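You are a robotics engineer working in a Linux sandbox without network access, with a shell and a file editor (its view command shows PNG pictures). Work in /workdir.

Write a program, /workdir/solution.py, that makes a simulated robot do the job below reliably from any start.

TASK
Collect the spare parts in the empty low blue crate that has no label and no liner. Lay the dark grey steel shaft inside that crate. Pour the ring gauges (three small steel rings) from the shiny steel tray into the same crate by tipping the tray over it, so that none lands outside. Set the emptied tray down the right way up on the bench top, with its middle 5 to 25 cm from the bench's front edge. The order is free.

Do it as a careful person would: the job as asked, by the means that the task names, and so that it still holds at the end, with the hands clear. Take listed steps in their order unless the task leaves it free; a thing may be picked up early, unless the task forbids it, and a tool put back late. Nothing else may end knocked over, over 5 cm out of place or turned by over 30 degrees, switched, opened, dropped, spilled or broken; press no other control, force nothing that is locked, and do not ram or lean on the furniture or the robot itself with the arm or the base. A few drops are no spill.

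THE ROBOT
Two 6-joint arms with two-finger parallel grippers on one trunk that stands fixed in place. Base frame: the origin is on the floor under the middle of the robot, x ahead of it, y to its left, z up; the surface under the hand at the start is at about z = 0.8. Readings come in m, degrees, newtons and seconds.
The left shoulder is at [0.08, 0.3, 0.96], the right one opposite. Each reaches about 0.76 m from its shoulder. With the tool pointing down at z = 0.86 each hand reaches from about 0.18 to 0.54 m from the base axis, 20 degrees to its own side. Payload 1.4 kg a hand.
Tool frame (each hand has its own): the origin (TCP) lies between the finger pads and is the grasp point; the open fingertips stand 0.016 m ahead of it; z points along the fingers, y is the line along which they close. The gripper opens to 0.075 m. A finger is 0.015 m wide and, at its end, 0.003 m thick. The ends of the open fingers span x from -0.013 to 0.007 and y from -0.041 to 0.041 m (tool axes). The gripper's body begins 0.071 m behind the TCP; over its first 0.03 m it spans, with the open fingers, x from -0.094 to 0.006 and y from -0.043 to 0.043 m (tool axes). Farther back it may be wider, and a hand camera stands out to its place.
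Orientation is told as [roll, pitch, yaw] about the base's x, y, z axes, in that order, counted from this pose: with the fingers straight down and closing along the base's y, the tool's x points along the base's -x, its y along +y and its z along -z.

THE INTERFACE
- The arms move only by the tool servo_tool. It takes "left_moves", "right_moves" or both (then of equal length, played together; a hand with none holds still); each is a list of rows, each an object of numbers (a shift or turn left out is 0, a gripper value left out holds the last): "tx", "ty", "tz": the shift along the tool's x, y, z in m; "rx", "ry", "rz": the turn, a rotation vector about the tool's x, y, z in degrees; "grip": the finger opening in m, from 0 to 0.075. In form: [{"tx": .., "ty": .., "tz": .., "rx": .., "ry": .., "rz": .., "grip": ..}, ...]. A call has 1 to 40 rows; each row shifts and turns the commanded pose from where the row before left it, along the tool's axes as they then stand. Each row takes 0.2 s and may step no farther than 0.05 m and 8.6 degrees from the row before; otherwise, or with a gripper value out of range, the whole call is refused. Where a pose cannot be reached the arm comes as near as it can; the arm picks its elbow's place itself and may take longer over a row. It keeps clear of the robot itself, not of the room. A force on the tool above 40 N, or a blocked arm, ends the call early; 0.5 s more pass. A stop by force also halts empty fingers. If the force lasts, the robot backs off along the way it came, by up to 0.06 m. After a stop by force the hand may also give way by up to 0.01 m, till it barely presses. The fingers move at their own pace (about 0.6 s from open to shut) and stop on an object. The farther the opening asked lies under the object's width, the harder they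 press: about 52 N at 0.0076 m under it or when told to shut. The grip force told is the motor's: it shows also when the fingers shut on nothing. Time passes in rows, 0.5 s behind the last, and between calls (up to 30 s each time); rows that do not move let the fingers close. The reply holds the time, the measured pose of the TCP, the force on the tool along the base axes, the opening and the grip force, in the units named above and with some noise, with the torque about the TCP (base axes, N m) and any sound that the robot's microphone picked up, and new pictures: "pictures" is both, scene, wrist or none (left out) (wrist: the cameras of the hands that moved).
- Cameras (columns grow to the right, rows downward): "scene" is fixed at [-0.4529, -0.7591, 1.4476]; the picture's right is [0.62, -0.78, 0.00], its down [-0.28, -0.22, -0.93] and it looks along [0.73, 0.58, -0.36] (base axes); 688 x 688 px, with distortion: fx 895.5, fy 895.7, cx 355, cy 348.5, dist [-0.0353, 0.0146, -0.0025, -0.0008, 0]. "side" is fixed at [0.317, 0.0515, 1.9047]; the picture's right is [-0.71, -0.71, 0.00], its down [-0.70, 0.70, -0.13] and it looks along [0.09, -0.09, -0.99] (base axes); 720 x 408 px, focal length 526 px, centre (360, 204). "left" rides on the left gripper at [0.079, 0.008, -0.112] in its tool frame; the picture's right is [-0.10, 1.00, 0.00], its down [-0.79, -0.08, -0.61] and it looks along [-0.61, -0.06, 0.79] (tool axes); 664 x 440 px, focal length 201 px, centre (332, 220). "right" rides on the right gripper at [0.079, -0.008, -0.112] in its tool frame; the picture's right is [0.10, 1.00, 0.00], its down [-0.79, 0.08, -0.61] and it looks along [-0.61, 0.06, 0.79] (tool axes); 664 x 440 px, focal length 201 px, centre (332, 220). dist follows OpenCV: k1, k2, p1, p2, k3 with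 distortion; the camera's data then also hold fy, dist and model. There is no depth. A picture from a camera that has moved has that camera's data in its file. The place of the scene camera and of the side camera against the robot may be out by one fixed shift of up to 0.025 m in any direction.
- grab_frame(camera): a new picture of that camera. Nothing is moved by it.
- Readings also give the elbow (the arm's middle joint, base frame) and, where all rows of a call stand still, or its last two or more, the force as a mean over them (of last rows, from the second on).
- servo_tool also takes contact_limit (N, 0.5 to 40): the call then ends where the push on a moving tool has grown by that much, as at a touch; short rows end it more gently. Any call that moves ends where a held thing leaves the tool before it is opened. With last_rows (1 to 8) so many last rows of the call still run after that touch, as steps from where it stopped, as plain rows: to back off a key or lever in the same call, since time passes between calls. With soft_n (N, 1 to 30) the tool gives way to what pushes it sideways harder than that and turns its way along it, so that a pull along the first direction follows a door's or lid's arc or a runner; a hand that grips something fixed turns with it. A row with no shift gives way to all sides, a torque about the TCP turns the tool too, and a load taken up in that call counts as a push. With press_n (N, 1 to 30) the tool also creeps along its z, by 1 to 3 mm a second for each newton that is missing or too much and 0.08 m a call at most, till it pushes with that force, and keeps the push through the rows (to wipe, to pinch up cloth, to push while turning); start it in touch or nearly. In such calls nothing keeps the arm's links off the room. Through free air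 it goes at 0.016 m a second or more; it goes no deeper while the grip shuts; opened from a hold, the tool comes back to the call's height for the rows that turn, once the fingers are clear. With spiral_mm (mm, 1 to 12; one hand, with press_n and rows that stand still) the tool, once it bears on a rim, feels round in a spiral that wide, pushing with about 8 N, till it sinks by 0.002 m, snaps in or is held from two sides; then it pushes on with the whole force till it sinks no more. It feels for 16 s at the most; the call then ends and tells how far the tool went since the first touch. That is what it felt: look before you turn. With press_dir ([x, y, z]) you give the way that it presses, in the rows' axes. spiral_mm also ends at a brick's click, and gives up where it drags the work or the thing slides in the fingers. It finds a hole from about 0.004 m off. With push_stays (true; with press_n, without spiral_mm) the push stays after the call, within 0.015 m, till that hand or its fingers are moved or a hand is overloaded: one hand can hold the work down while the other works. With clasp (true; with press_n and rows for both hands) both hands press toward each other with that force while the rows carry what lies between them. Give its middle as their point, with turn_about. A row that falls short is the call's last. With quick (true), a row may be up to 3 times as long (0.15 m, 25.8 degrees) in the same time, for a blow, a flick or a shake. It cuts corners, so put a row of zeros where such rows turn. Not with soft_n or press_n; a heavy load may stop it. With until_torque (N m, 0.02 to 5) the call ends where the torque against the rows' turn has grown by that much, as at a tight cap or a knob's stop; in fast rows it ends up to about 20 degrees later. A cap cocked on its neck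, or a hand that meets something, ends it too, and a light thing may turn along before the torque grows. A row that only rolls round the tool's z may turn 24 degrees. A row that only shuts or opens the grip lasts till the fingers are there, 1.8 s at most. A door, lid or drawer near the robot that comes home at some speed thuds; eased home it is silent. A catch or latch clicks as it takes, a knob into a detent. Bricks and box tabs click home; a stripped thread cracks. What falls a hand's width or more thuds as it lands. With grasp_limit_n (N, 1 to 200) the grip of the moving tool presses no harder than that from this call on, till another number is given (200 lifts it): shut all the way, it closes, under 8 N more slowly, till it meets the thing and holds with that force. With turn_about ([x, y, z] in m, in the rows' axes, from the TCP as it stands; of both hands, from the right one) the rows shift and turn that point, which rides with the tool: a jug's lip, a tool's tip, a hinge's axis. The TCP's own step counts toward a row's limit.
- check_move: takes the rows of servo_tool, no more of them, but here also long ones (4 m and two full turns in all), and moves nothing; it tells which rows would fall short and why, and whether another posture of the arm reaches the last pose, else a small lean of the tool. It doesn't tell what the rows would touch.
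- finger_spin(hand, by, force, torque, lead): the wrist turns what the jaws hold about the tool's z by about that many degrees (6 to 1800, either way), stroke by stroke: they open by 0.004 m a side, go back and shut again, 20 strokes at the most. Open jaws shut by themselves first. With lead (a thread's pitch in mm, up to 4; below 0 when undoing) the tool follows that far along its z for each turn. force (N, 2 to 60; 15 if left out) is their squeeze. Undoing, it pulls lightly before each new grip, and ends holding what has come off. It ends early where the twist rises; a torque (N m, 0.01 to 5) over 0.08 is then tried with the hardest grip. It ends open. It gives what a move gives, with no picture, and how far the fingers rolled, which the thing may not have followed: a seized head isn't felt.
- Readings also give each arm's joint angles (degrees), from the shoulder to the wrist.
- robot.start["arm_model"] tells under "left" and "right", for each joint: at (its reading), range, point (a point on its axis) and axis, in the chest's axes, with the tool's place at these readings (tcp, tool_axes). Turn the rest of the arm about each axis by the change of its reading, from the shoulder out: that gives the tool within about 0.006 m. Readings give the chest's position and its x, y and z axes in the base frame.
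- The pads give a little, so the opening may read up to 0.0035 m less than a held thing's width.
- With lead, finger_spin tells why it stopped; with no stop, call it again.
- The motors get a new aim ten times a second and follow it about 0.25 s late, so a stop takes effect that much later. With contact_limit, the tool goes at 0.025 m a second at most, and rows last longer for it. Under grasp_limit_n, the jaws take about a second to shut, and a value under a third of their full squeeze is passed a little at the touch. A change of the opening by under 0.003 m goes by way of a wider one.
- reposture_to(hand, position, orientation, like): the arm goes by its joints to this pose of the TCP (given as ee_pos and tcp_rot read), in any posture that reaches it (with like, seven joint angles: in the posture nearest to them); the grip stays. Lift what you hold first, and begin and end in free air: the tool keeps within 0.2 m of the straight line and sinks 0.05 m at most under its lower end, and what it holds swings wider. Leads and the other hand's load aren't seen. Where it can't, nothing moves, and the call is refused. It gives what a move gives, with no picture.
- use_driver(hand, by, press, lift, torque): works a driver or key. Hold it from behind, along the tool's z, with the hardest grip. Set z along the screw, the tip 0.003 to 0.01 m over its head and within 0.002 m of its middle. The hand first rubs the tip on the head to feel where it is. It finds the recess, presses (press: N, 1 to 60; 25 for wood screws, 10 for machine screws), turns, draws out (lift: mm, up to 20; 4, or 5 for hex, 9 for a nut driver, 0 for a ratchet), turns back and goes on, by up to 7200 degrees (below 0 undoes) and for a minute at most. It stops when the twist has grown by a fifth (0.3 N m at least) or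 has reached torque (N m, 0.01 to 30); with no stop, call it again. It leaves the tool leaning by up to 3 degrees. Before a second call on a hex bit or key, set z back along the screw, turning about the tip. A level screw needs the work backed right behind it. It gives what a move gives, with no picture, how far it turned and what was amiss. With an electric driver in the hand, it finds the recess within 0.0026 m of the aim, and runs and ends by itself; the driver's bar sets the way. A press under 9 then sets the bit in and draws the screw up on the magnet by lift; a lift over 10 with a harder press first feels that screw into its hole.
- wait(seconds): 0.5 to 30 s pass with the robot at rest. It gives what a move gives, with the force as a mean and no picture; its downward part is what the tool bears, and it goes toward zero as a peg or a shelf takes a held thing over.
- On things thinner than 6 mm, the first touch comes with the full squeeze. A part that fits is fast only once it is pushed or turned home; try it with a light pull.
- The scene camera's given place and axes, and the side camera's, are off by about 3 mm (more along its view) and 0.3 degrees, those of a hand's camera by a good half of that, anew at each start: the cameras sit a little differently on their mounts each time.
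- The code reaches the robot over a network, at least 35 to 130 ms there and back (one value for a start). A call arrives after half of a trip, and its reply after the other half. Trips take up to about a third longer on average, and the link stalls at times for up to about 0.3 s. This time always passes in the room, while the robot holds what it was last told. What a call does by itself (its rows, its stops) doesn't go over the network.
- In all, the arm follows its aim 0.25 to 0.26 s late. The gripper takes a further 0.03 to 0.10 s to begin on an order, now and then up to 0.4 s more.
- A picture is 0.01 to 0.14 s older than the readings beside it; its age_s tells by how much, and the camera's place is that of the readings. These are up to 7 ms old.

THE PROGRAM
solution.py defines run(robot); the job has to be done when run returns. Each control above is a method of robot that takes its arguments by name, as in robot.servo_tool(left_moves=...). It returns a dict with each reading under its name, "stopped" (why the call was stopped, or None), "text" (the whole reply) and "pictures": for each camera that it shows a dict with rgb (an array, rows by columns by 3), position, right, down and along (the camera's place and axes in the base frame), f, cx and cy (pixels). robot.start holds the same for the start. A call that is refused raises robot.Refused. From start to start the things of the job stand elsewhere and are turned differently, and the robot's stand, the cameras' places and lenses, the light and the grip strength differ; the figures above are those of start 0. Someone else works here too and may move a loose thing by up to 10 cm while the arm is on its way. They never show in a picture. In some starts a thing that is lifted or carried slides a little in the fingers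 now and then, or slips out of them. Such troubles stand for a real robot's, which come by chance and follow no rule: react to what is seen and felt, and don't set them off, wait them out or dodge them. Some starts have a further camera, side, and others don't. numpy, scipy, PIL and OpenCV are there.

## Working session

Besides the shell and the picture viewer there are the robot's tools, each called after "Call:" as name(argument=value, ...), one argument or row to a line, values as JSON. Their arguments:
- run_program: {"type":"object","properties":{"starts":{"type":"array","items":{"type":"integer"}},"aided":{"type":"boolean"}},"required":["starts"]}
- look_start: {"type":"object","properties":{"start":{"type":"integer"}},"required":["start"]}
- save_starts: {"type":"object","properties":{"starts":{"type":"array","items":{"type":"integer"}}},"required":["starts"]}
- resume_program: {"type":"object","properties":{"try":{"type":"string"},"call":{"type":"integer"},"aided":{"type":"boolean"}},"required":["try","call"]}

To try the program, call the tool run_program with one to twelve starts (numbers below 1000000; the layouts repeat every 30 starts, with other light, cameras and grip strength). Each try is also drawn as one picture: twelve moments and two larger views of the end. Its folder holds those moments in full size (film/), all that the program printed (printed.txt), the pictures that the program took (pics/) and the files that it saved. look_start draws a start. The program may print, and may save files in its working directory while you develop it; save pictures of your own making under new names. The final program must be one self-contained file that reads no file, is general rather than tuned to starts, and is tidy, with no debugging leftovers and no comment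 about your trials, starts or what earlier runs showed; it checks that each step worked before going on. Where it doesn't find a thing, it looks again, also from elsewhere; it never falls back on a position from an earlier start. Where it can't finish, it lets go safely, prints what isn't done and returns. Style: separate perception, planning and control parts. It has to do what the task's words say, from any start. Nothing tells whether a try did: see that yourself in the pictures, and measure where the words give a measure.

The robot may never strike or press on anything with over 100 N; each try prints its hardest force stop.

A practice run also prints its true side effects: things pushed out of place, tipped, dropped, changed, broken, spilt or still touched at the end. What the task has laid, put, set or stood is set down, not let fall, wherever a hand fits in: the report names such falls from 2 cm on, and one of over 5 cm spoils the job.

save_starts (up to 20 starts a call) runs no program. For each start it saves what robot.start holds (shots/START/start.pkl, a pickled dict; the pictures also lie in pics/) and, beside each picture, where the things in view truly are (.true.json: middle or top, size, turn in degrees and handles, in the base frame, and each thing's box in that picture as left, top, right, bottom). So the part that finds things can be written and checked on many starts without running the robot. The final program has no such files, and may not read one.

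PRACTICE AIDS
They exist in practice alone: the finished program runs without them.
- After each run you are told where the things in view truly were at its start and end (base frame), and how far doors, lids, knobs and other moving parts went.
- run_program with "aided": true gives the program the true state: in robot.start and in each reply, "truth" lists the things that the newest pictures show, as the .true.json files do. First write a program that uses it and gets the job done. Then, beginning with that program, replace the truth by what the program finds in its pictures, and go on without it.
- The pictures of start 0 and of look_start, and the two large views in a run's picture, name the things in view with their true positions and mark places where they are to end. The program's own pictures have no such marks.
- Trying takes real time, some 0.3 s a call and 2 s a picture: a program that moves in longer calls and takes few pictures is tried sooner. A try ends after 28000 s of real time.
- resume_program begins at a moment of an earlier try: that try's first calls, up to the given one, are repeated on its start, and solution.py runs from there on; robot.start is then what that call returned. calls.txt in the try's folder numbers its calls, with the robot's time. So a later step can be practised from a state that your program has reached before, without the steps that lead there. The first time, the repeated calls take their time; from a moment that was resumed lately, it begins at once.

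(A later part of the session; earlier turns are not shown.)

Call:
run_program(
  starts=[29,170,171,172,173,174,175,176,177,178,179,180],
)

```text
start 29: the program ran to its end; ended at 133 s after 80 calls; force stops 0; side effects: none; picture: runs/023_start29/film.png
truly, at the start (base frame, m): dark steel shaft middle [0.483, 0.29, 0.805], turned 13.0 degrees; empty low crate top [0.475, -0.05, 0.814], turned 0.0 degrees; steel wash tray middle [0.47, -0.37, 0.822], turned 0.0 degrees; empty low crate middle [0.475, -0.05, 0.837], turned 0.0 degrees; 12 mm GO ring gauge middle [0.378, -0.37, 0.809], turned -90.0 degrees; 6 mm GO ring gauge middle [0.47, -0.37, 0.809], turned -90.0 degrees; 5 mm GO ring gauge middle [0.424, -0.37, 0.809], turned -90.0 degrees; front of the inspection bench top [0.465, -0.6, 0.8], turned -90.0 degrees; 8 mm GO ring gauge middle [0.635, -0.335, 0.805], turned -103.0 degrees; 10 mm GO ring gauge middle [0.635, -0.255, 0.805], turned -78.0 degrees; dial needle middle [0.664, -0.53, 0.931], turned to -0.1 degrees (shut 0.0, open 576.0); dial plunger middle [0.675, -0.53, 0.874], slid to -0.0 (shut 0.0, open 0.008); dial arm middle [0.688, -0.534, 0.925], turned to -0.0 degrees (shut 0.0, open 100.0); lid of the gauge case middle [0.779, -0.3, 0.824], turned to -0.0 degrees (shut 0.0, open 105.0); wooden gauge case middle [0.78, -0.3, 0.81], turned -90.0 degrees; steel shaft middle [0.751, -0.106, 0.805], turned -180.0 degrees
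truly, at the end (base frame, m): dark steel shaft middle [0.41, -0.024, 0.819], turned -90.0 degrees; empty low crate top [0.475, -0.05, 0.814], turned 0.0 degrees; steel wash tray middle [0.46, -0.473, 0.822], turned -75.0 degrees; empty low crate middle [0.475, -0.05, 0.837], turned 0.0 degrees; 12 mm GO ring gauge middle [0.476, -0.066, 0.819], turned -88.0 degrees; 6 mm GO ring gauge middle [0.454, -0.118, 0.819], turned -145.0 degrees; 5 mm GO ring gauge middle [0.43, -0.032, 0.823], turned -150.0 degrees; front of the inspection bench top [0.465, -0.6, 0.8], turned -90.0 degrees; 10 mm GO ring gauge middle [0.635, -0.255, 0.805], turned -78.0 degrees; 8 mm GO ring gauge middle [0.637, -0.335, 0.805], turned -104.0 degrees; left bench drawer middle [0.493, 0.13, 0.652], slid to 0.0 (shut 0.0, open 0.34)
truly, parts that move: dial needle turns from 0 (shut) to 576 (open) degrees: -0.1 at the start, -0.1 to -0.1 on the way, -0.1 at the end; dial plunger slides from 0 (shut) to 8 (open) mm: -0 at the start, -0 to -0 on the way, -0 at the end; dial arm turns from 0 (shut) to 100 (open) degrees: -0 at the start, -0 to -0 on the way, -0 at the end; lid of the gauge case turns from 0 (shut) to 105 (open) degrees: -0 at the start, -0 to -0 on the way, -0 at the end; left bench drawer slides from 0 (shut) to 340 (open) mm: 0 at the start, 0 to 0 on the way, 0 at the end; sliding jaw of the caliper slides from 0 (shut) to 130 (open) mm: 20 at the start, 20 to 20 on the way, 20 at the end
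The job is done.

start 170: the program ran to its end; ended at 338 s after 193 calls; force stops 1, the hardest at 40 N; side effects: none; picture: runs/023_start170/film.png
truly, at the start (base frame, m): dark steel shaft middle [0.464, 0.248, 0.805], turned -18.0 degrees; empty low crate top [0.525, -0.05, 0.814], turned 0.0 degrees; steel wash tray middle [0.52, -0.37, 0.822], turned 0.0 degrees; empty low crate middle [0.525, -0.05, 0.837], turned 0.0 degrees; 12 mm GO ring gauge middle [0.428, -0.37, 0.809], turned -90.0 degrees; 6 mm GO ring gauge middle [0.52, -0.37, 0.809], turned -90.0 degrees; 5 mm GO ring gauge middle [0.474, -0.37, 0.809], turned -90.0 degrees; front of the inspection bench top [0.515, -0.6, 0.8], turned -90.0 degrees; 8 mm GO ring gauge middle [0.685, -0.335, 0.805], turned -103.0 degrees; 10 mm GO ring gauge middle [0.685, -0.255, 0.805], turned -78.0 degrees; left bench drawer middle [0.543, 0.13, 0.652], slid to 0.0 (shut 0.0, open 0.34); magnifying glass middle [0.53, 0.18, 0.628], turned -80.0 degrees; steel shaft middle [0.736, 0.25, 0.819], turned -90.0 degrees; steel shaft middle [0.746, 0.248, 0.819], turned -90.0 degrees; steel shaft middle [0.756, 0.251, 0.819], turned -90.0 degrees; steel shaft middle [0.766, 0.251, 0.819], turned -90.0 degrees
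truly, at the end (base frame, m): dark steel shaft middle [0.46, 0.006, 0.819], turned 80.0 degrees; empty low crate top [0.525, -0.05, 0.814], turned 0.0 degrees; steel wash tray middle [0.497, -0.484, 0.822], turned -76.0 degrees; empty low crate middle [0.525, -0.05, 0.837], turned 0.0 degrees; 12 mm GO ring gauge middle [0.476, -0.354, 0.809], turned -161.0 degrees; 6 mm GO ring gauge middle [0.501, -0.376, 0.809], turned -156.0 degrees; 5 mm GO ring gauge middle [0.508, -0.345, 0.809], turned -126.0 degrees; front of the inspection bench top [0.515, -0.6, 0.8], turned -90.0 degrees; 10 mm GO ring gauge middle [0.685, -0.255, 0.805], turned -78.0 degrees
truly, parts that move: left bench drawer slides from 0 (shut) to 340 (open) mm: 0 at the start, 0 to 0 on the way, 0 at the end; dial plunger slides from 0 (shut) to 8 (open) mm: -0 at the start, -0 to -0 on the way, -0 at the end; dial arm turns from 0 (shut) to 100 (open) degrees: -0 at the start, -0 to -0 on the way, -0 at the end; lid of the gauge case turns from 0 (shut) to 105 (open) degrees: -0 at the start, -0 to -0 on the way, -0 at the end; sliding jaw of the caliper slides from 0 (shut) to 130 (open) mm: 20 at the start, 20 to 20 on the way, 20 at the end; dial needle turns from 0 (shut) to 576 (open) degrees: -0.1 at the start, -0.1 to -0.1 on the way, -0.1 at the end
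Setback: a move of the right hand ended badly (stopped in row 5 (right hand): the force on the tool passed its limit at 40 N (the readings are from after the stop); the commanded pose is now the measured one).
Setback: a move of the right hand ended badly (stopped in row 4 (right hand): the arm was blocked; the commanded pose is now the measured one).
Setback: the right hand has lost what it held.
Setback: the tray has gone.
Setback: the tray has gone.
Setback: the tray has gone.
Not done: the rings are not all poured from the tray.

start 171: the program ran to its end; ended at 139 s after 80 calls; force stops 0; side effects: none; picture: runs/023_start171/film.png
truly, at the start (base frame, m): dark steel shaft middle [0.483, 0.339, 0.805], turned -76.0 degrees; empty low crate top [0.425, -0.05, 0.814], turned 0.0 degrees; steel wash tray middle [0.42, -0.37, 0.822], turned 0.0 degrees; empty low crate middle [0.425, -0.05, 0.837], turned 0.0 degrees; 12 mm GO ring gauge middle [0.328, -0.37, 0.809], turned -90.0 degrees; 6 mm GO ring gauge middle [0.42, -0.37, 0.809], turned -90.0 degrees; 5 mm GO ring gauge middle [0.374, -0.37, 0.809], turned -90.0 degrees; front of the inspection bench top [0.415, -0.6, 0.8], turned -90.0 degrees; 8 mm GO ring gauge middle [0.585, -0.335, 0.805], turned -103.0 degrees; 10 mm GO ring gauge middle [0.585, -0.255, 0.805], turned -78.0 degrees; dial needle middle [0.614, -0.53, 0.931], turned to -0.1 degrees (shut 0.0, open 576.0); dial plunger middle [0.625, -0.53, 0.874], slid to -0.0 (shut 0.0, open 0.008); dial arm middle [0.638, -0.534, 0.925], turned to -0.0 degrees (shut 0.0, open 100.0); lid of the gauge case middle [0.729, -0.3, 0.824], turned to -0.0 degrees (shut 0.0, open 105.0); wooden gauge case middle [0.73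, -0.3, 0.81], turned -90.0 degrees; steel shaft middle [0.701, -0.106, 0.805], turned -180.0 degrees
truly, at the end (base frame, m): dark steel shaft middle [0.375, -0.035, 0.819], turned 90.0 degrees; empty low crate top [0.425, -0.05, 0.814], turned 0.0 degrees; steel wash tray middle [0.407, -0.485, 0.822], turned -74.0 degrees; empty low crate middle [0.425, -0.05, 0.837], turned 0.0 degrees; 12 mm GO ring gauge middle [0.423, -0.073, 0.819], turned -77.0 degrees; 6 mm GO ring gauge middle [0.388, -0.067, 0.824], turned -129.0 degrees; 5 mm GO ring gauge middle [0.386, -0.033, 0.825], turned -48.0 degrees; front of the inspection bench top [0.415, -0.6, 0.8], turned -90.0 degrees; 10 mm GO ring gauge middle [0.585, -0.255, 0.805], turned -78.0 degrees; 8 mm GO ring gauge middle [0.586, -0.335, 0.805], turned -103.0 degrees; steel shaft middle [0.625, 0.252, 0.819], turned -90.0 degrees; steel shaft middle [0.636, 0.25, 0.819], turned -90.0 degrees; steel shaft middle [0.646, 0.248, 0.819], turned -90.0 degrees; steel shaft middle [0.656, 0.251, 0.819], turned -90.0 degrees; steel shaft middle [0.666, 0.251, 0.819], turned -90.0 degrees; left bench drawer middle [0.443, 0.13, 0.652], slid to 0.0 (shut 0.0, open 0.34)
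truly, parts that move: dial needle turns from 0 (shut) to 576 (open) degrees: -0.1 at the start, -0.1 to -0.1 on the way, -0.1 at the end; dial plunger slides from 0 (shut) to 8 (open) mm: -0 at the start, -0 to -0 on the way, -0 at the end; dial arm turns from 0 (shut) to 100 (open) degrees: -0 at the start, -0 to -0 on the way, -0 at the end; lid of the gauge case turns from 0 (shut) to 105 (open) degrees: -0 at the start, -0 to -0 on the way, -0 at the end; left bench drawer slides from 0 (shut) to 340 (open) mm: 0 at the start, 0 to 0 on the way, 0 at the end
The job is done.

start 172: the program ran to its end; ended at 146 s after 82 calls; force stops 0; side effects: none; picture: runs/023_start172/film.png
truly, at the start (base frame, m): dark steel shaft middle [0.547, 0.352, 0.805], turned -26.0 degrees; empty low crate top [0.525, -0.05, 0.814], turned 0.0 degrees; steel wash tray middle [0.52, -0.37, 0.822], turned 0.0 degrees; empty low crate middle [0.525, -0.05, 0.837], turned 0.0 degrees; 12 mm GO ring gauge middle [0.428, -0.37, 0.809], turned -90.0 degrees; 6 mm GO ring gauge middle [0.52, -0.37, 0.809], turned -90.0 degrees; 5 mm GO ring gauge middle [0.474, -0.37, 0.809], turned -90.0 degrees; front of the inspection bench top [0.515, -0.6, 0.8], turned -90.0 degrees; 8 mm GO ring gauge middle [0.685, -0.335, 0.805], turned -103.0 degrees; 10 mm GO ring gauge middle [0.685, -0.255, 0.805], turned -78.0 degrees; dial plunger middle [0.725, -0.53, 0.874], slid to -0.0 (shut 0.0, open 0.008); dial arm middle [0.738, -0.534, 0.925], turned to -0.0 degrees (shut 0.0, open 100.0); lid of the gauge case middle [0.829, -0.3, 0.824], turned to -0.0 degrees (shut 0.0, open 105.0); wooden gauge case middle [0.83, -0.3, 0.81], turned -90.0 degrees
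truly, at the end (base frame, m): dark steel shaft middle [0.486, -0.033, 0.819], turned -90.0 degrees; empty low crate top [0.525, -0.05, 0.814], turned 0.0 degrees; steel wash tray middle [0.508, -0.48, 0.822], turned -76.0 degrees; empty low crate middle [0.525, -0.05, 0.837], turned 0.0 degrees; 12 mm GO ring gauge middle [0.532, 0.032, 0.824], turned -47.0 degrees; 6 mm GO ring gauge middle [0.47, 0.071, 0.824], turned -25.0 degrees; 5 mm GO ring gauge middle [0.5, 0.029, 0.824], turned -28.0 degrees; front of the inspection bench top [0.515, -0.6, 0.8], turned -90.0 degrees; 10 mm GO ring gauge middle [0.685, -0.255, 0.805], turned -78.0 degrees
truly, parts that move: dial plunger slides from 0 (shut) to 8 (open) mm: -0 at the start, -0 to -0 on the way, -0 at the end; dial arm turns from 0 (shut) to 100 (open) degrees: -0 at the start, -0 to -0 on the way, -0 at the end; lid of the gauge case turns from 0 (shut) to 105 (open) degrees: -0 at the start, -0 to -0 on the way, -0 at the end; left bench drawer slides from 0 (shut) to 340 (open) mm: 0 at the start, 0 to 0 on the way, 0 at the end; dial needle turns from 0 (shut) to 576 (open) degrees: -0.1 at the start, -0.1 to -0.1 on the way, -0.1 at the end; sliding jaw of the caliper slides from 0 (shut) to 130 (open) mm: 20 at the start, 20 to 20 on the way, 20 at the end
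The job is done.

start 173: the program ran to its end; ended at 137 s after 83 calls; force stops 0; side effects: none; picture: runs/023_start173/film.png
truly, at the start (base frame, m): dark steel shaft middle [0.453, 0.371, 0.805], turned -21.0 degrees; empty low crate top [0.475, 0.0, 0.814], turned 0.0 degrees; steel wash tray middle [0.47, -0.32, 0.822], turned 0.0 degrees; empty low crate middle [0.475, 0.0, 0.837], turned 0.0 degrees; 12 mm GO ring gauge middle [0.378, -0.32, 0.809], turned -90.0 degrees; 6 mm GO ring gauge middle [0.47, -0.32, 0.809], turned -90.0 degrees; 5 mm GO ring gauge middle [0.424, -0.32, 0.809], turned -90.0 degrees; front of the inspection bench top [0.465, -0.55, 0.8], turned -90.0 degrees; 8 mm GO ring gauge middle [0.635, -0.285, 0.805], turned -103.0 degrees; 10 mm GO ring gauge middle [0.635, -0.205, 0.805], turned -78.0 degrees; left bench drawer middle [0.493, 0.18, 0.652], slid to 0.0 (shut 0.0, open 0.34); steel shaft middle [0.686, 0.3, 0.819], turned -90.0 degrees; steel shaft middle [0.696, 0.298, 0.819], turned -90.0 degrees; steel shaft middle [0.706, 0.301, 0.819], turned -90.0 degrees; steel shaft middle [0.716, 0.301, 0.819], turned -90.0 degrees; dial needle middle [0.664, -0.48, 0.931], turned to -0.1 degrees (shut 0.0, open 576.0)
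truly, at the end (base frame, m): dark steel shaft middle [0.418, 0.006, 0.819], turned -90.0 degrees; empty low crate top [0.475, 0.0, 0.814], turned 0.0 degrees; steel wash tray middle [0.463, -0.422, 0.822], turned -73.0 degrees; empty low crate middle [0.475, 0.0, 0.837], turned 0.0 degrees; 12 mm GO ring gauge middle [0.443, -0.022, 0.819], turned -59.0 degrees; 6 mm GO ring gauge middle [0.385, -0.032, 0.819], turned -62.0 degrees; 5 mm GO ring gauge middle [0.429, 0.011, 0.825], turned -11.0 degrees; front of the inspection bench top [0.465, -0.55, 0.8], turned -90.0 degrees; 10 mm GO ring gauge middle [0.635, -0.205, 0.805], turned -78.0 degrees; 8 mm GO ring gauge middle [0.635, -0.285, 0.805], turned -103.0 degrees; left bench drawer middle [0.493, 0.18, 0.652], slid to 0.0 (shut 0.0, open 0.34); steel shaft middle [0.686, 0.3, 0.819], turned -90.0 degrees
truly, parts that move: left bench drawer slides from 0 (shut) to 340 (open) mm: 0 at the start, 0 to 0 on the way, 0 at the end; dial needle turns from 0 (shut) to 576 (open) degrees: -0.1 at the start, -0.1 to -0.1 on the way, -0.1 at the end; dial arm turns from 0 (shut) to 100 (open) degrees: -0 at the start, -0 to -0 on the way, -0 at the end; dial plunger slides from 0 (shut) to 8 (open) mm: -0 at the start, -0 to -0 on the way, -0 at the end; lid of the gauge case turns from 0 (shut) to 105 (open) degrees: -0 at the start, -0 to -0 on the way, -0 at the end; sliding jaw of the caliper slides from 0 (shut) to 130 (open) mm: 20 at the start, 20 to 20 on the way, 20 at the end
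The job is done.

start 174: the program ran to its end; ended at 138 s after 79 calls; force stops 0; side effects: none; picture: runs/023_start174/film.png
truly, at the start (base frame, m): dark steel shaft middle [0.504, 0.325, 0.805], turned 38.0 degrees; empty low crate top [0.475, 0.0, 0.814], turned 0.0 degrees; steel wash tray middle [0.47, -0.32, 0.822], turned 0.0 degrees; empty low crate middle [0.475, 0.0, 0.837], turned 0.0 degrees; 12 mm GO ring gauge middle [0.378, -0.32, 0.809], turned -90.0 degrees; 6 mm GO ring gauge middle [0.47, -0.32, 0.809], turned -90.0 degrees; 5 mm GO ring gauge middle [0.424, -0.32, 0.809], turned -90.0 degrees; front of the inspection bench top [0.465, -0.55, 0.8], turned -90.0 degrees; 8 mm GO ring gauge middle [0.635, -0.285, 0.805], turned -103.0 degrees; 10 mm GO ring gauge middle [0.635, -0.205, 0.805], turned -78.0 degrees; dial needle middle [0.664, -0.48, 0.931], turned to -0.1 degrees (shut 0.0, open 576.0); dial arm middle [0.688, -0.484, 0.925], turned to -0.0 degrees (shut 0.0, open 100.0); lid of the gauge case middle [0.779, -0.25, 0.824], turned to -0.0 degrees (shut 0.0, open 105.0); wooden gauge case middle [0.78, -0.25, 0.81], turned -90.0 degrees; steel shaft middle [0.751, -0.056, 0.805], turned -180.0 degrees
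truly, at the end (base frame, m): dark steel shaft middle [0.406, -0.011, 0.819], turned -89.0 degrees; empty low crate top [0.475, 0.0, 0.814], turned 0.0 degrees; steel wash tray middle [0.456, -0.442, 0.822], turned -75.0 degrees; empty low crate middle [0.475, 0.0, 0.837], turned 0.0 degrees; 12 mm GO ring gauge middle [0.443, -0.04, 0.819], turned -103.0 degrees; 6 mm GO ring gauge middle [0.45, -0.016, 0.825], turned -39.0 degrees; 5 mm GO ring gauge middle [0.476, -0.061, 0.819], turned -165.0 degrees; front of the inspection bench top [0.465, -0.55, 0.8], turned -90.0 degrees; 10 mm GO ring gauge middle [0.635, -0.205, 0.805], turned -78.0 degrees; 8 mm GO ring gauge middle [0.636, -0.285, 0.805], turned -103.0 degrees; left bench drawer middle [0.493, 0.18, 0.652], slid to 0.0 (shut 0.0, open 0.34)
truly, parts that move: dial needle turns from 0 (shut) to 576 (open) degrees: -0.1 at the start, -0.1 to -0.1 on the way, -0.1 at the end; dial arm turns from 0 (shut) to 100 (open) degrees: -0 at the start, -0 to -0 on the way, -0 at the end; lid of the gauge case turns from 0 (shut) to 105 (open) degrees: -0 at the start, -0 to -0 on the way, -0 at the end; left bench drawer slides from 0 (shut) to 340 (open) mm: 0 at the start, 0 to 0 on the way, 0 at the end; sliding jaw of the caliper slides from 0 (shut) to 130 (open) mm: 20 at the start, 20 to 20 on the way, 20 at the end; dial plunger slides from 0 (shut) to 8 (open) mm: -0 at the start, -0 to -0 on the way, -0 at the end
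The job is done.

start 175: the program ran to its end; ended at 130 s after 75 calls; force stops 0; side effects: none; picture: runs/023_start175/film.png
truly, at the start (base frame, m): dark steel shaft middle [0.535, 0.322, 0.805], turned 6.0 degrees; empty low crate top [0.525, 0.05, 0.814], turned 0.0 degrees; steel wash tray middle [0.52, -0.27, 0.822], turned 0.0 degrees; empty low crate middle [0.525, 0.05, 0.837], turned 0.0 degrees; 12 mm GO ring gauge middle [0.428, -0.27, 0.809], turned -90.0 degrees; 6 mm GO ring gauge middle [0.52, -0.27, 0.809], turned -90.0 degrees; 5 mm GO ring gauge middle [0.474, -0.27, 0.809], turned -90.0 degrees; front of the inspection bench top [0.515, -0.5, 0.8], turned -90.0 degrees; 8 mm GO ring gauge middle [0.685, -0.235, 0.805], turned -103.0 degrees; 10 mm GO ring gauge middle [0.685, -0.155, 0.805], turned -78.0 degrees; dial arm middle [0.738, -0.434, 0.925], turned to -0.0 degrees (shut 0.0, open 100.0); lid of the gauge case middle [0.829, -0.2, 0.824], turned to -0.0 degrees (shut 0.0, open 105.0)
truly, at the end (base frame, m): dark steel shaft middle [0.449, 0.063, 0.819], turned -92.0 degrees; empty low crate top [0.525, 0.05, 0.814], turned 0.0 degrees; steel wash tray middle [0.502, -0.383, 0.822], turned -76.0 degrees; empty low crate middle [0.525, 0.05, 0.837], turned 0.0 degrees; 12 mm GO ring gauge middle [0.517, 0.068, 0.819], turned 117.0 degrees; 6 mm GO ring gauge middle [0.484, 0.063, 0.819], turned 31.0 degrees; 5 mm GO ring gauge middle [0.474, 0.025, 0.819], turned 175.0 degrees; front of the inspection bench top [0.515, -0.5, 0.8], turned -90.0 degrees; 8 mm GO ring gauge middle [0.686, -0.235, 0.805], turned -103.0 degrees; 10 mm GO ring gauge middle [0.685, -0.155, 0.805], turned -78.0 degrees
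truly, parts that move: dial arm turns from 0 (shut) to 100 (open) degrees: -0 at the start, -0 to -0 on the way, -0 at the end; lid of the gauge case turns from 0 (shut) to 105 (open) degrees: -0 at the start, -0 to -0 on the way, -0 at the end; left bench drawer slides from 0 (shut) to 340 (open) mm: 0 at the start, 0 to 0 on the way, 0 at the end; dial needle turns from 0 (shut) to 576 (open) degrees: -0.1 at the start, -0.1 to -0.1 on the way, -0.1 at the end; sliding jaw of the caliper slides from 0 (shut) to 130 (open) mm: 20 at the start, 20 to 20 on the way, 20 at the end
The job is done.

start 176: the program ran to its end; ended at 137 s after 79 calls; force stops 0; side effects: none; picture: runs/023_start176/film.png
truly, at the start (base frame, m): dark steel shaft middle [0.462, 0.407, 0.805], turned 64.0 degrees; empty low crate top [0.425, 0.05, 0.814], turned 0.0 degrees; steel wash tray middle [0.42, -0.27, 0.822], turned 0.0 degrees; empty low crate middle [0.425, 0.05, 0.837], turned 0.0 degrees; 12 mm GO ring gauge middle [0.328, -0.27, 0.809], turned -90.0 degrees; 6 mm GO ring gauge middle [0.42, -0.27, 0.809], turned -90.0 degrees; 5 mm GO ring gauge middle [0.374, -0.27, 0.809], turned -90.0 degrees; front of the inspection bench top [0.415, -0.5, 0.8], turned -90.0 degrees; 8 mm GO ring gauge middle [0.585, -0.235, 0.805], turned -103.0 degrees; steel shaft middle [0.615, 0.35, 0.819], turned -90.0 degrees; steel shaft middle [0.625, 0.352, 0.819], turned -90.0 degrees; 10 mm GO ring gauge middle [0.585, -0.155, 0.805], turned -78.0 degrees; steel shaft middle [0.636, 0.35, 0.819], turned -90.0 degrees; dial needle middle [0.614, -0.43, 0.931], turned to -0.1 degrees (shut 0.0, open 576.0); steel shaft middle [0.646, 0.348, 0.819], turned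 -90.0 degrees; steel shaft middle [0.656, 0.351, 0.819], turned -90.0 degrees
truly, at the end (base frame, m): dark steel shaft middle [0.348, 0.067, 0.819], turned -94.0 degrees; empty low crate top [0.425, 0.05, 0.814], turned 0.0 degrees; steel wash tray middle [0.417, -0.399, 0.822], turned -74.0 degrees; empty low crate middle [0.425, 0.05, 0.837], turned 0.0 degrees; 12 mm GO ring gauge middle [0.39, 0.014, 0.819], turned -40.0 degrees; 6 mm GO ring gauge middle [0.382, 0.045, 0.819], turned 134.0 degrees; 5 mm GO ring gauge middle [0.416, -0.018, 0.819], turned -132.0 degrees; front of the inspection bench top [0.415, -0.5, 0.8], turned -90.0 degrees; 8 mm GO ring gauge middle [0.585, -0.235, 0.805], turned -103.0 degrees; 10 mm GO ring gauge middle [0.585, -0.155, 0.805], turned -78.0 degrees; steel shaft middle [0.615, 0.35, 0.819], turned -90.0 degrees; steel shaft middle [0.625, 0.352, 0.819], turned -90.0 degrees; dial arm middle [0.638, -0.434, 0.925], turned to -0.0 degrees (shut 0.0, open 100.0); steel shaft middle [0.636, 0.35, 0.819], turned -90.0 degrees; left bench drawer middle [0.443, 0.23, 0.652], slid to 0.0 (shut 0.0, open 0.34); steel shaft middle [0.646, 0.348, 0.819], turned -90.0 degrees
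truly, parts that move: dial needle turns from 0 (shut) to 576 (open) degrees: -0.1 at the start, -0.1 to -0.1 on the way, -0.1 at the end; dial arm turns from 0 (shut) to 100 (open) degrees: -0 at the start, -0 to -0 on the way, -0 at the end; lid of the gauge case turns from 0 (shut) to 105 (open) degrees: -0 at the start, -0 to -0 on the way, -0 at the end; left bench drawer slides from 0 (shut) to 340 (open) mm: 0 at the start, 0 to 0 on the way, 0 at the end
The job is done.

start 177: the program ran to its end; ended at 200 s after 121 calls; force stops 0; side effects: none; picture: runs/023_start177/film.png
truly, at the start (base frame, m): dark steel shaft middle [0.503, 0.407, 0.805], turned -41.0 degrees; empty low crate top [0.475, 0.0, 0.814], turned 0.0 degrees; steel wash tray middle [0.47, -0.32, 0.822], turned 0.0 degrees; empty low crate middle [0.475, 0.0, 0.837], turned 0.0 degrees; 12 mm GO ring gauge middle [0.378, -0.32, 0.809], turned -90.0 degrees; 6 mm GO ring gauge middle [0.47, -0.32, 0.809], turned -90.0 degrees; 5 mm GO ring gauge middle [0.424, -0.32, 0.809], turned -90.0 degrees; front of the inspection bench top [0.465, -0.55, 0.8], turned -90.0 degrees; 8 mm GO ring gauge middle [0.635, -0.285, 0.805], turned -103.0 degrees; 10 mm GO ring gauge middle [0.635, -0.205, 0.805], turned -78.0 degrees; dial needle middle [0.664, -0.48, 0.931], turned to -0.1 degrees (shut 0.0, open 576.0); dial plunger middle [0.675, -0.48, 0.874], slid to -0.0 (shut 0.0, open 0.008); dial arm middle [0.688, -0.484, 0.925], turned to -0.0 degrees (shut 0.0, open 100.0); lid of the gauge case middle [0.779, -0.25, 0.824], turned to -0.0 degrees (shut 0.0, open 105.0); wooden gauge case middle [0.78, -0.25, 0.81], turned -90.0 degrees; steel shaft middle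 [0.751, -0.056, 0.805], turned -180.0 degrees
truly, at the end (base frame, m): dark steel shaft middle [0.415, 0.029, 0.819], turned -90.0 degrees; empty low crate top [0.475, 0.0, 0.814], turned 0.0 degrees; steel wash tray middle [0.453, -0.42, 0.822], turned -75.0 degrees; empty low crate middle [0.475, 0.0, 0.837], turned 0.0 degrees; 12 mm GO ring gauge middle [0.461, -0.011, 0.819], turned -78.0 degrees; 6 mm GO ring gauge middle [0.481, -0.041, 0.819], turned 156.0 degrees; 5 mm GO ring gauge middle [0.441, 0.014, 0.819], turned 28.0 degrees; front of the inspection bench top [0.465, -0.55, 0.8], turned -90.0 degrees; 10 mm GO ring gauge middle [0.635, -0.205, 0.805], turned -78.0 degrees; 8 mm GO ring gauge middle [0.636, -0.285, 0.805], turned -103.0 degrees; left bench drawer middle [0.493, 0.18, 0.652], slid to 0.0 (shut 0.0, open 0.34)
truly, parts that move: dial needle turns from 0 (shut) to 576 (open) degrees: -0.1 at the start, -0.1 to -0.1 on the way, -0.1 at the end; dial plunger slides from 0 (shut) to 8 (open) mm: -0 at the start, -0 to -0 on the way, -0 at the end; dial arm turns from 0 (shut) to 100 (open) degrees: -0 at the start, -0 to -0 on the way, -0 at the end; lid of the gauge case turns from 0 (shut) to 105 (open) degrees: -0 at the start, -0 to -0 on the way, -0 at the end; left bench drawer slides from 0 (shut) to 340 (open) mm: 0 at the start, 0 to 0 on the way, 0 at the end; sliding jaw of the caliper slides from 0 (shut) to 130 (open) mm: 20 at the start, 20 to 20 on the way, 20 at the end
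Setback: the right hand has lost what it held.
Setback: the right hand has lost what it held.
The job is done.

start 178: the program ran to its end; ended at 136 s after 79 calls; force stops 0; side effects: none; picture: runs/023_start178/film.png
truly, at the start (base frame, m): dark steel shaft middle [0.397, 0.324, 0.805], turned 146.0 degrees; empty low crate top [0.475, 0.0, 0.814], turned 0.0 degrees; steel wash tray middle [0.47, -0.32, 0.822], turned 0.0 degrees; empty low crate middle [0.475, 0.0, 0.837], turned 0.0 degrees; 12 mm GO ring gauge middle [0.378, -0.32, 0.809], turned -90.0 degrees; 6 mm GO ring gauge middle [0.47, -0.32, 0.809], turned -90.0 degrees; 5 mm GO ring gauge middle [0.424, -0.32, 0.809], turned -90.0 degrees; front of the inspection bench top [0.465, -0.55, 0.8], turned -90.0 degrees; 8 mm GO ring gauge middle [0.635, -0.285, 0.805], turned -103.0 degrees; 10 mm GO ring gauge middle [0.635, -0.205, 0.805], turned -78.0 degrees; left bench drawer middle [0.493, 0.18, 0.652], slid to 0.0 (shut 0.0, open 0.34); dial needle middle [0.664, -0.48, 0.931], turned to -0.1 degrees (shut 0.0, open 576.0); dial plunger middle [0.675, -0.48, 0.874], slid to -0.0 (shut 0.0, open 0.008); steel shaft middle [0.737, 0.299, 0.819], turned -90.0 degrees; dial arm middle [0.688, -0.484, 0.925], turned to -0.0 degrees (shut 0.0, open 100.0); lid of the gauge case middle [0.779, -0.25, 0.824], turned to -0.0 degrees (shut 0.0, open 105.0)
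truly, at the end (base frame, m): dark steel shaft middle [0.392, -0.002, 0.819], turned 91.0 degrees; empty low crate top [0.475, 0.0, 0.814], turned 0.0 degrees; steel wash tray middle [0.451, -0.446, 0.822], turned -75.0 degrees; empty low crate middle [0.475, 0.0, 0.837], turned 0.0 degrees; 12 mm GO ring gauge middle [0.445, -0.023, 0.819], turned -51.0 degrees; 6 mm GO ring gauge middle [0.575, -0.035, 0.819], turned 168.0 degrees; 5 mm GO ring gauge middle [0.426, 0.007, 0.819], turned 13.0 degrees; front of the inspection bench top [0.465, -0.55, 0.8], turned -90.0 degrees; 10 mm GO ring gauge middle [0.635, -0.205, 0.805], turned -78.0 degrees; 8 mm GO ring gauge middle [0.636, -0.285, 0.805], turned -104.0 degrees; left bench drawer middle [0.493, 0.18, 0.652], slid to 0.0 (shut 0.0, open 0.34)
truly, parts that move: left bench drawer slides from 0 (shut) to 340 (open) mm: 0 at the start, 0 to 0 on the way, 0 at the end; dial needle turns from 0 (shut) to 576 (open) degrees: -0.1 at the start, -0.1 to -0.1 on the way, -0.1 at the end; dial plunger slides from 0 (shut) to 8 (open) mm: -0 at the start, -0 to -0 on the way, -0 at the end; dial arm turns from 0 (shut) to 100 (open) degrees: -0 at the start, -0 to -0 on the way, -0 at the end; lid of the gauge case turns from 0 (shut) to 105 (open) degrees: -0 at the start, -0 to -0 on the way, -0 at the end
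The job is done.

start 179: the program ran to its end; ended at 132 s after 77 calls; force stops 0; side effects: none; picture: runs/023_start179/film.png
truly, at the start (base frame, m): dark steel shaft middle [0.483, 0.29, 0.805], turned 13.0 degrees; empty low crate top [0.475, -0.05, 0.814], turned 0.0 degrees; steel wash tray middle [0.47, -0.37, 0.822], turned 0.0 degrees; empty low crate middle [0.475, -0.05, 0.837], turned 0.0 degrees; 12 mm GO ring gauge middle [0.378, -0.37, 0.809], turned -90.0 degrees; 6 mm GO ring gauge middle [0.47, -0.37, 0.809], turned -90.0 degrees; 5 mm GO ring gauge middle [0.424, -0.37, 0.809], turned -90.0 degrees; front of the inspection bench top [0.465, -0.6, 0.8], turned -90.0 degrees; 8 mm GO ring gauge middle [0.635, -0.335, 0.805], turned -103.0 degrees; 10 mm GO ring gauge middle [0.635, -0.255, 0.805], turned -78.0 degrees; dial needle middle [0.664, -0.53, 0.931], turned to -0.1 degrees (shut 0.0, open 576.0); dial plunger middle [0.675, -0.53, 0.874], slid to -0.0 (shut 0.0, open 0.008); dial arm middle [0.688, -0.534, 0.925], turned to -0.0 degrees (shut 0.0, open 100.0); lid of the gauge case middle [0.779, -0.3, 0.824], turned to -0.0 degrees (shut 0.0, open 105.0); wooden gauge case middle [0.78, -0.3, 0.81], turned -90.0 degrees; steel shaft middle [0.751, -0.106, 0.805], turned -180.0 degrees
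truly, at the end (base frame, m): dark steel shaft middle [0.39, -0.018, 0.819], turned -91.0 degrees; empty low crate top [0.475, -0.05, 0.814], turned 0.0 degrees; steel wash tray middle [0.455, -0.485, 0.822], turned -75.0 degrees; empty low crate middle [0.475, -0.05, 0.837], turned 0.0 degrees; 12 mm GO ring gauge middle [0.441, -0.094, 0.819], turned -86.0 degrees; 6 mm GO ring gauge middle [0.429, -0.031, 0.819], turned -77.0 degrees; 5 mm GO ring gauge middle [0.437, -0.063, 0.819], turned -149.0 degrees; front of the inspection bench top [0.465, -0.6, 0.8], turned -90.0 degrees; 10 mm GO ring gauge middle [0.635, -0.255, 0.805], turned -78.0 degrees; 8 mm GO ring gauge middle [0.639, -0.335, 0.805], turned -104.0 degrees; left bench drawer middle [0.493, 0.13, 0.652], slid to 0.0 (shut 0.0, open 0.34)
truly, parts that move: dial needle turns from 0 (shut) to 576 (open) degrees: -0.1 at the start, -0.1 to -0.1 on the way, -0.1 at the end; dial plunger slides from 0 (shut) to 8 (open) mm: -0 at the start, -0 to -0 on the way, -0 at the end; dial arm turns from 0 (shut) to 100 (open) degrees: -0 at the start, -0 to -0 on the way, -0 at the end; lid of the gauge case turns from 0 (shut) to 105 (open) degrees: -0 at the start, -0 to -0 on the way, -0 at the end; left bench drawer slides from 0 (shut) to 340 (open) mm: 0 at the start, 0 to 0 on the way, 0 at the end; sliding jaw of the caliper slides from 0 (shut) to 130 (open) mm: 20 at the start, 20 to 20 on the way, 20 at the end
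The job is done.

start 180: the program ran to its end; ended at 281 s after 146 calls; force stops 0; side effects: wash tray was dropped, not set down; picture: runs/023_start180/film.png
truly, at the start (base frame, m): dark steel shaft middle [0.445, 0.324, 0.805], turned -1.0 degrees; empty low crate top [0.475, 0.05, 0.814], turned 0.0 degrees; steel wash tray middle [0.47, -0.27, 0.822], turned 0.0 degrees; empty low crate middle [0.475, 0.05, 0.837], turned 0.0 degrees; 12 mm GO ring gauge middle [0.378, -0.27, 0.809], turned -90.0 degrees; 6 mm GO ring gauge middle [0.47, -0.27, 0.809], turned -90.0 degrees; 5 mm GO ring gauge middle [0.424, -0.27, 0.809], turned -90.0 degrees; front of the inspection bench top [0.465, -0.5, 0.8], turned -90.0 degrees; 8 mm GO ring gauge middle [0.635, -0.235, 0.805], turned -103.0 degrees; left bench drawer middle [0.493, 0.23, 0.652], slid to 0.0 (shut 0.0, open 0.34); steel shaft middle [0.665, 0.35, 0.819], turned -90.0 degrees; 10 mm GO ring gauge middle [0.635, -0.155, 0.805], turned -78.0 degrees; steel shaft middle [0.675, 0.352, 0.819], turned -90.0 degrees; steel shaft middle [0.686, 0.35, 0.819], turned -90.0 degrees; steel shaft middle [0.696, 0.348, 0.819], turned -90.0 degrees; steel shaft middle [0.706, 0.351, 0.819], turned -90.0 degrees
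truly, at the end (base frame, m): dark steel shaft middle [0.412, 0.061, 0.819], turned -90.0 degrees; empty low crate top [0.475, 0.05, 0.814], turned 0.0 degrees; steel wash tray middle [0.486, -0.32, 0.835], turned -1.0 degrees; empty low crate middle [0.475, 0.05, 0.837], turned 0.0 degrees; 12 mm GO ring gauge middle [0.357, -0.271, 0.811], turned -76.0 degrees; 6 mm GO ring gauge middle [0.42, -0.274, 0.816], turned -113.0 degrees; 5 mm GO ring gauge middle [0.389, -0.272, 0.813], turned -91.0 degrees; front of the inspection bench top [0.465, -0.5, 0.8], turned -90.0 degrees; 8 mm GO ring gauge middle [0.635, -0.235, 0.805], turned -103.0 degrees; 10 mm GO ring gauge middle [0.635, -0.155, 0.805], turned -78.0 degrees; left bench drawer middle [0.493, 0.23, 0.652], slid to 0.0 (shut 0.0, open 0.34); steel shaft middle [0.665, 0.35, 0.819], turned -90.0 degrees; dial arm middle [0.688, -0.434, 0.925], turned to -0.0 degrees (shut 0.0, open 100.0); steel shaft middle [0.675, 0.352, 0.819], turned -90.0 degrees
truly, parts that move: left bench drawer slides from 0 (shut) to 340 (open) mm: 0 at the start, 0 to 0 on the way, 0 at the end; dial arm turns from 0 (shut) to 100 (open) degrees: -0 at the start, -0 to -0 on the way, -0 at the end; lid of the gauge case turns from 0 (shut) to 105 (open) degrees: -0 at the start, -0 to -0 on the way, -0 at the end; sliding jaw of the caliper slides from 0 (shut) to 130 (open) mm: 20 at the start, 20 to 20 on the way, 20 at the end; dial needle turns from 0 (shut) to 576 (open) degrees: -0.1 at the start, -0.1 to -0.1 on the way, -0.1 at the end
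Setback: the right hand has lost what it held.
Setback: the right hand has lost what it held.
Setback: the tray has gone.
Setback: the tray has gone.
Setback: the tray has gone.
Setback: the tray has gone.
Setback: the tray has gone.
Setback: the tray has gone.
Not done: the rings are not all poured from the tray; the tray is not set down by the bench's front edge.
```

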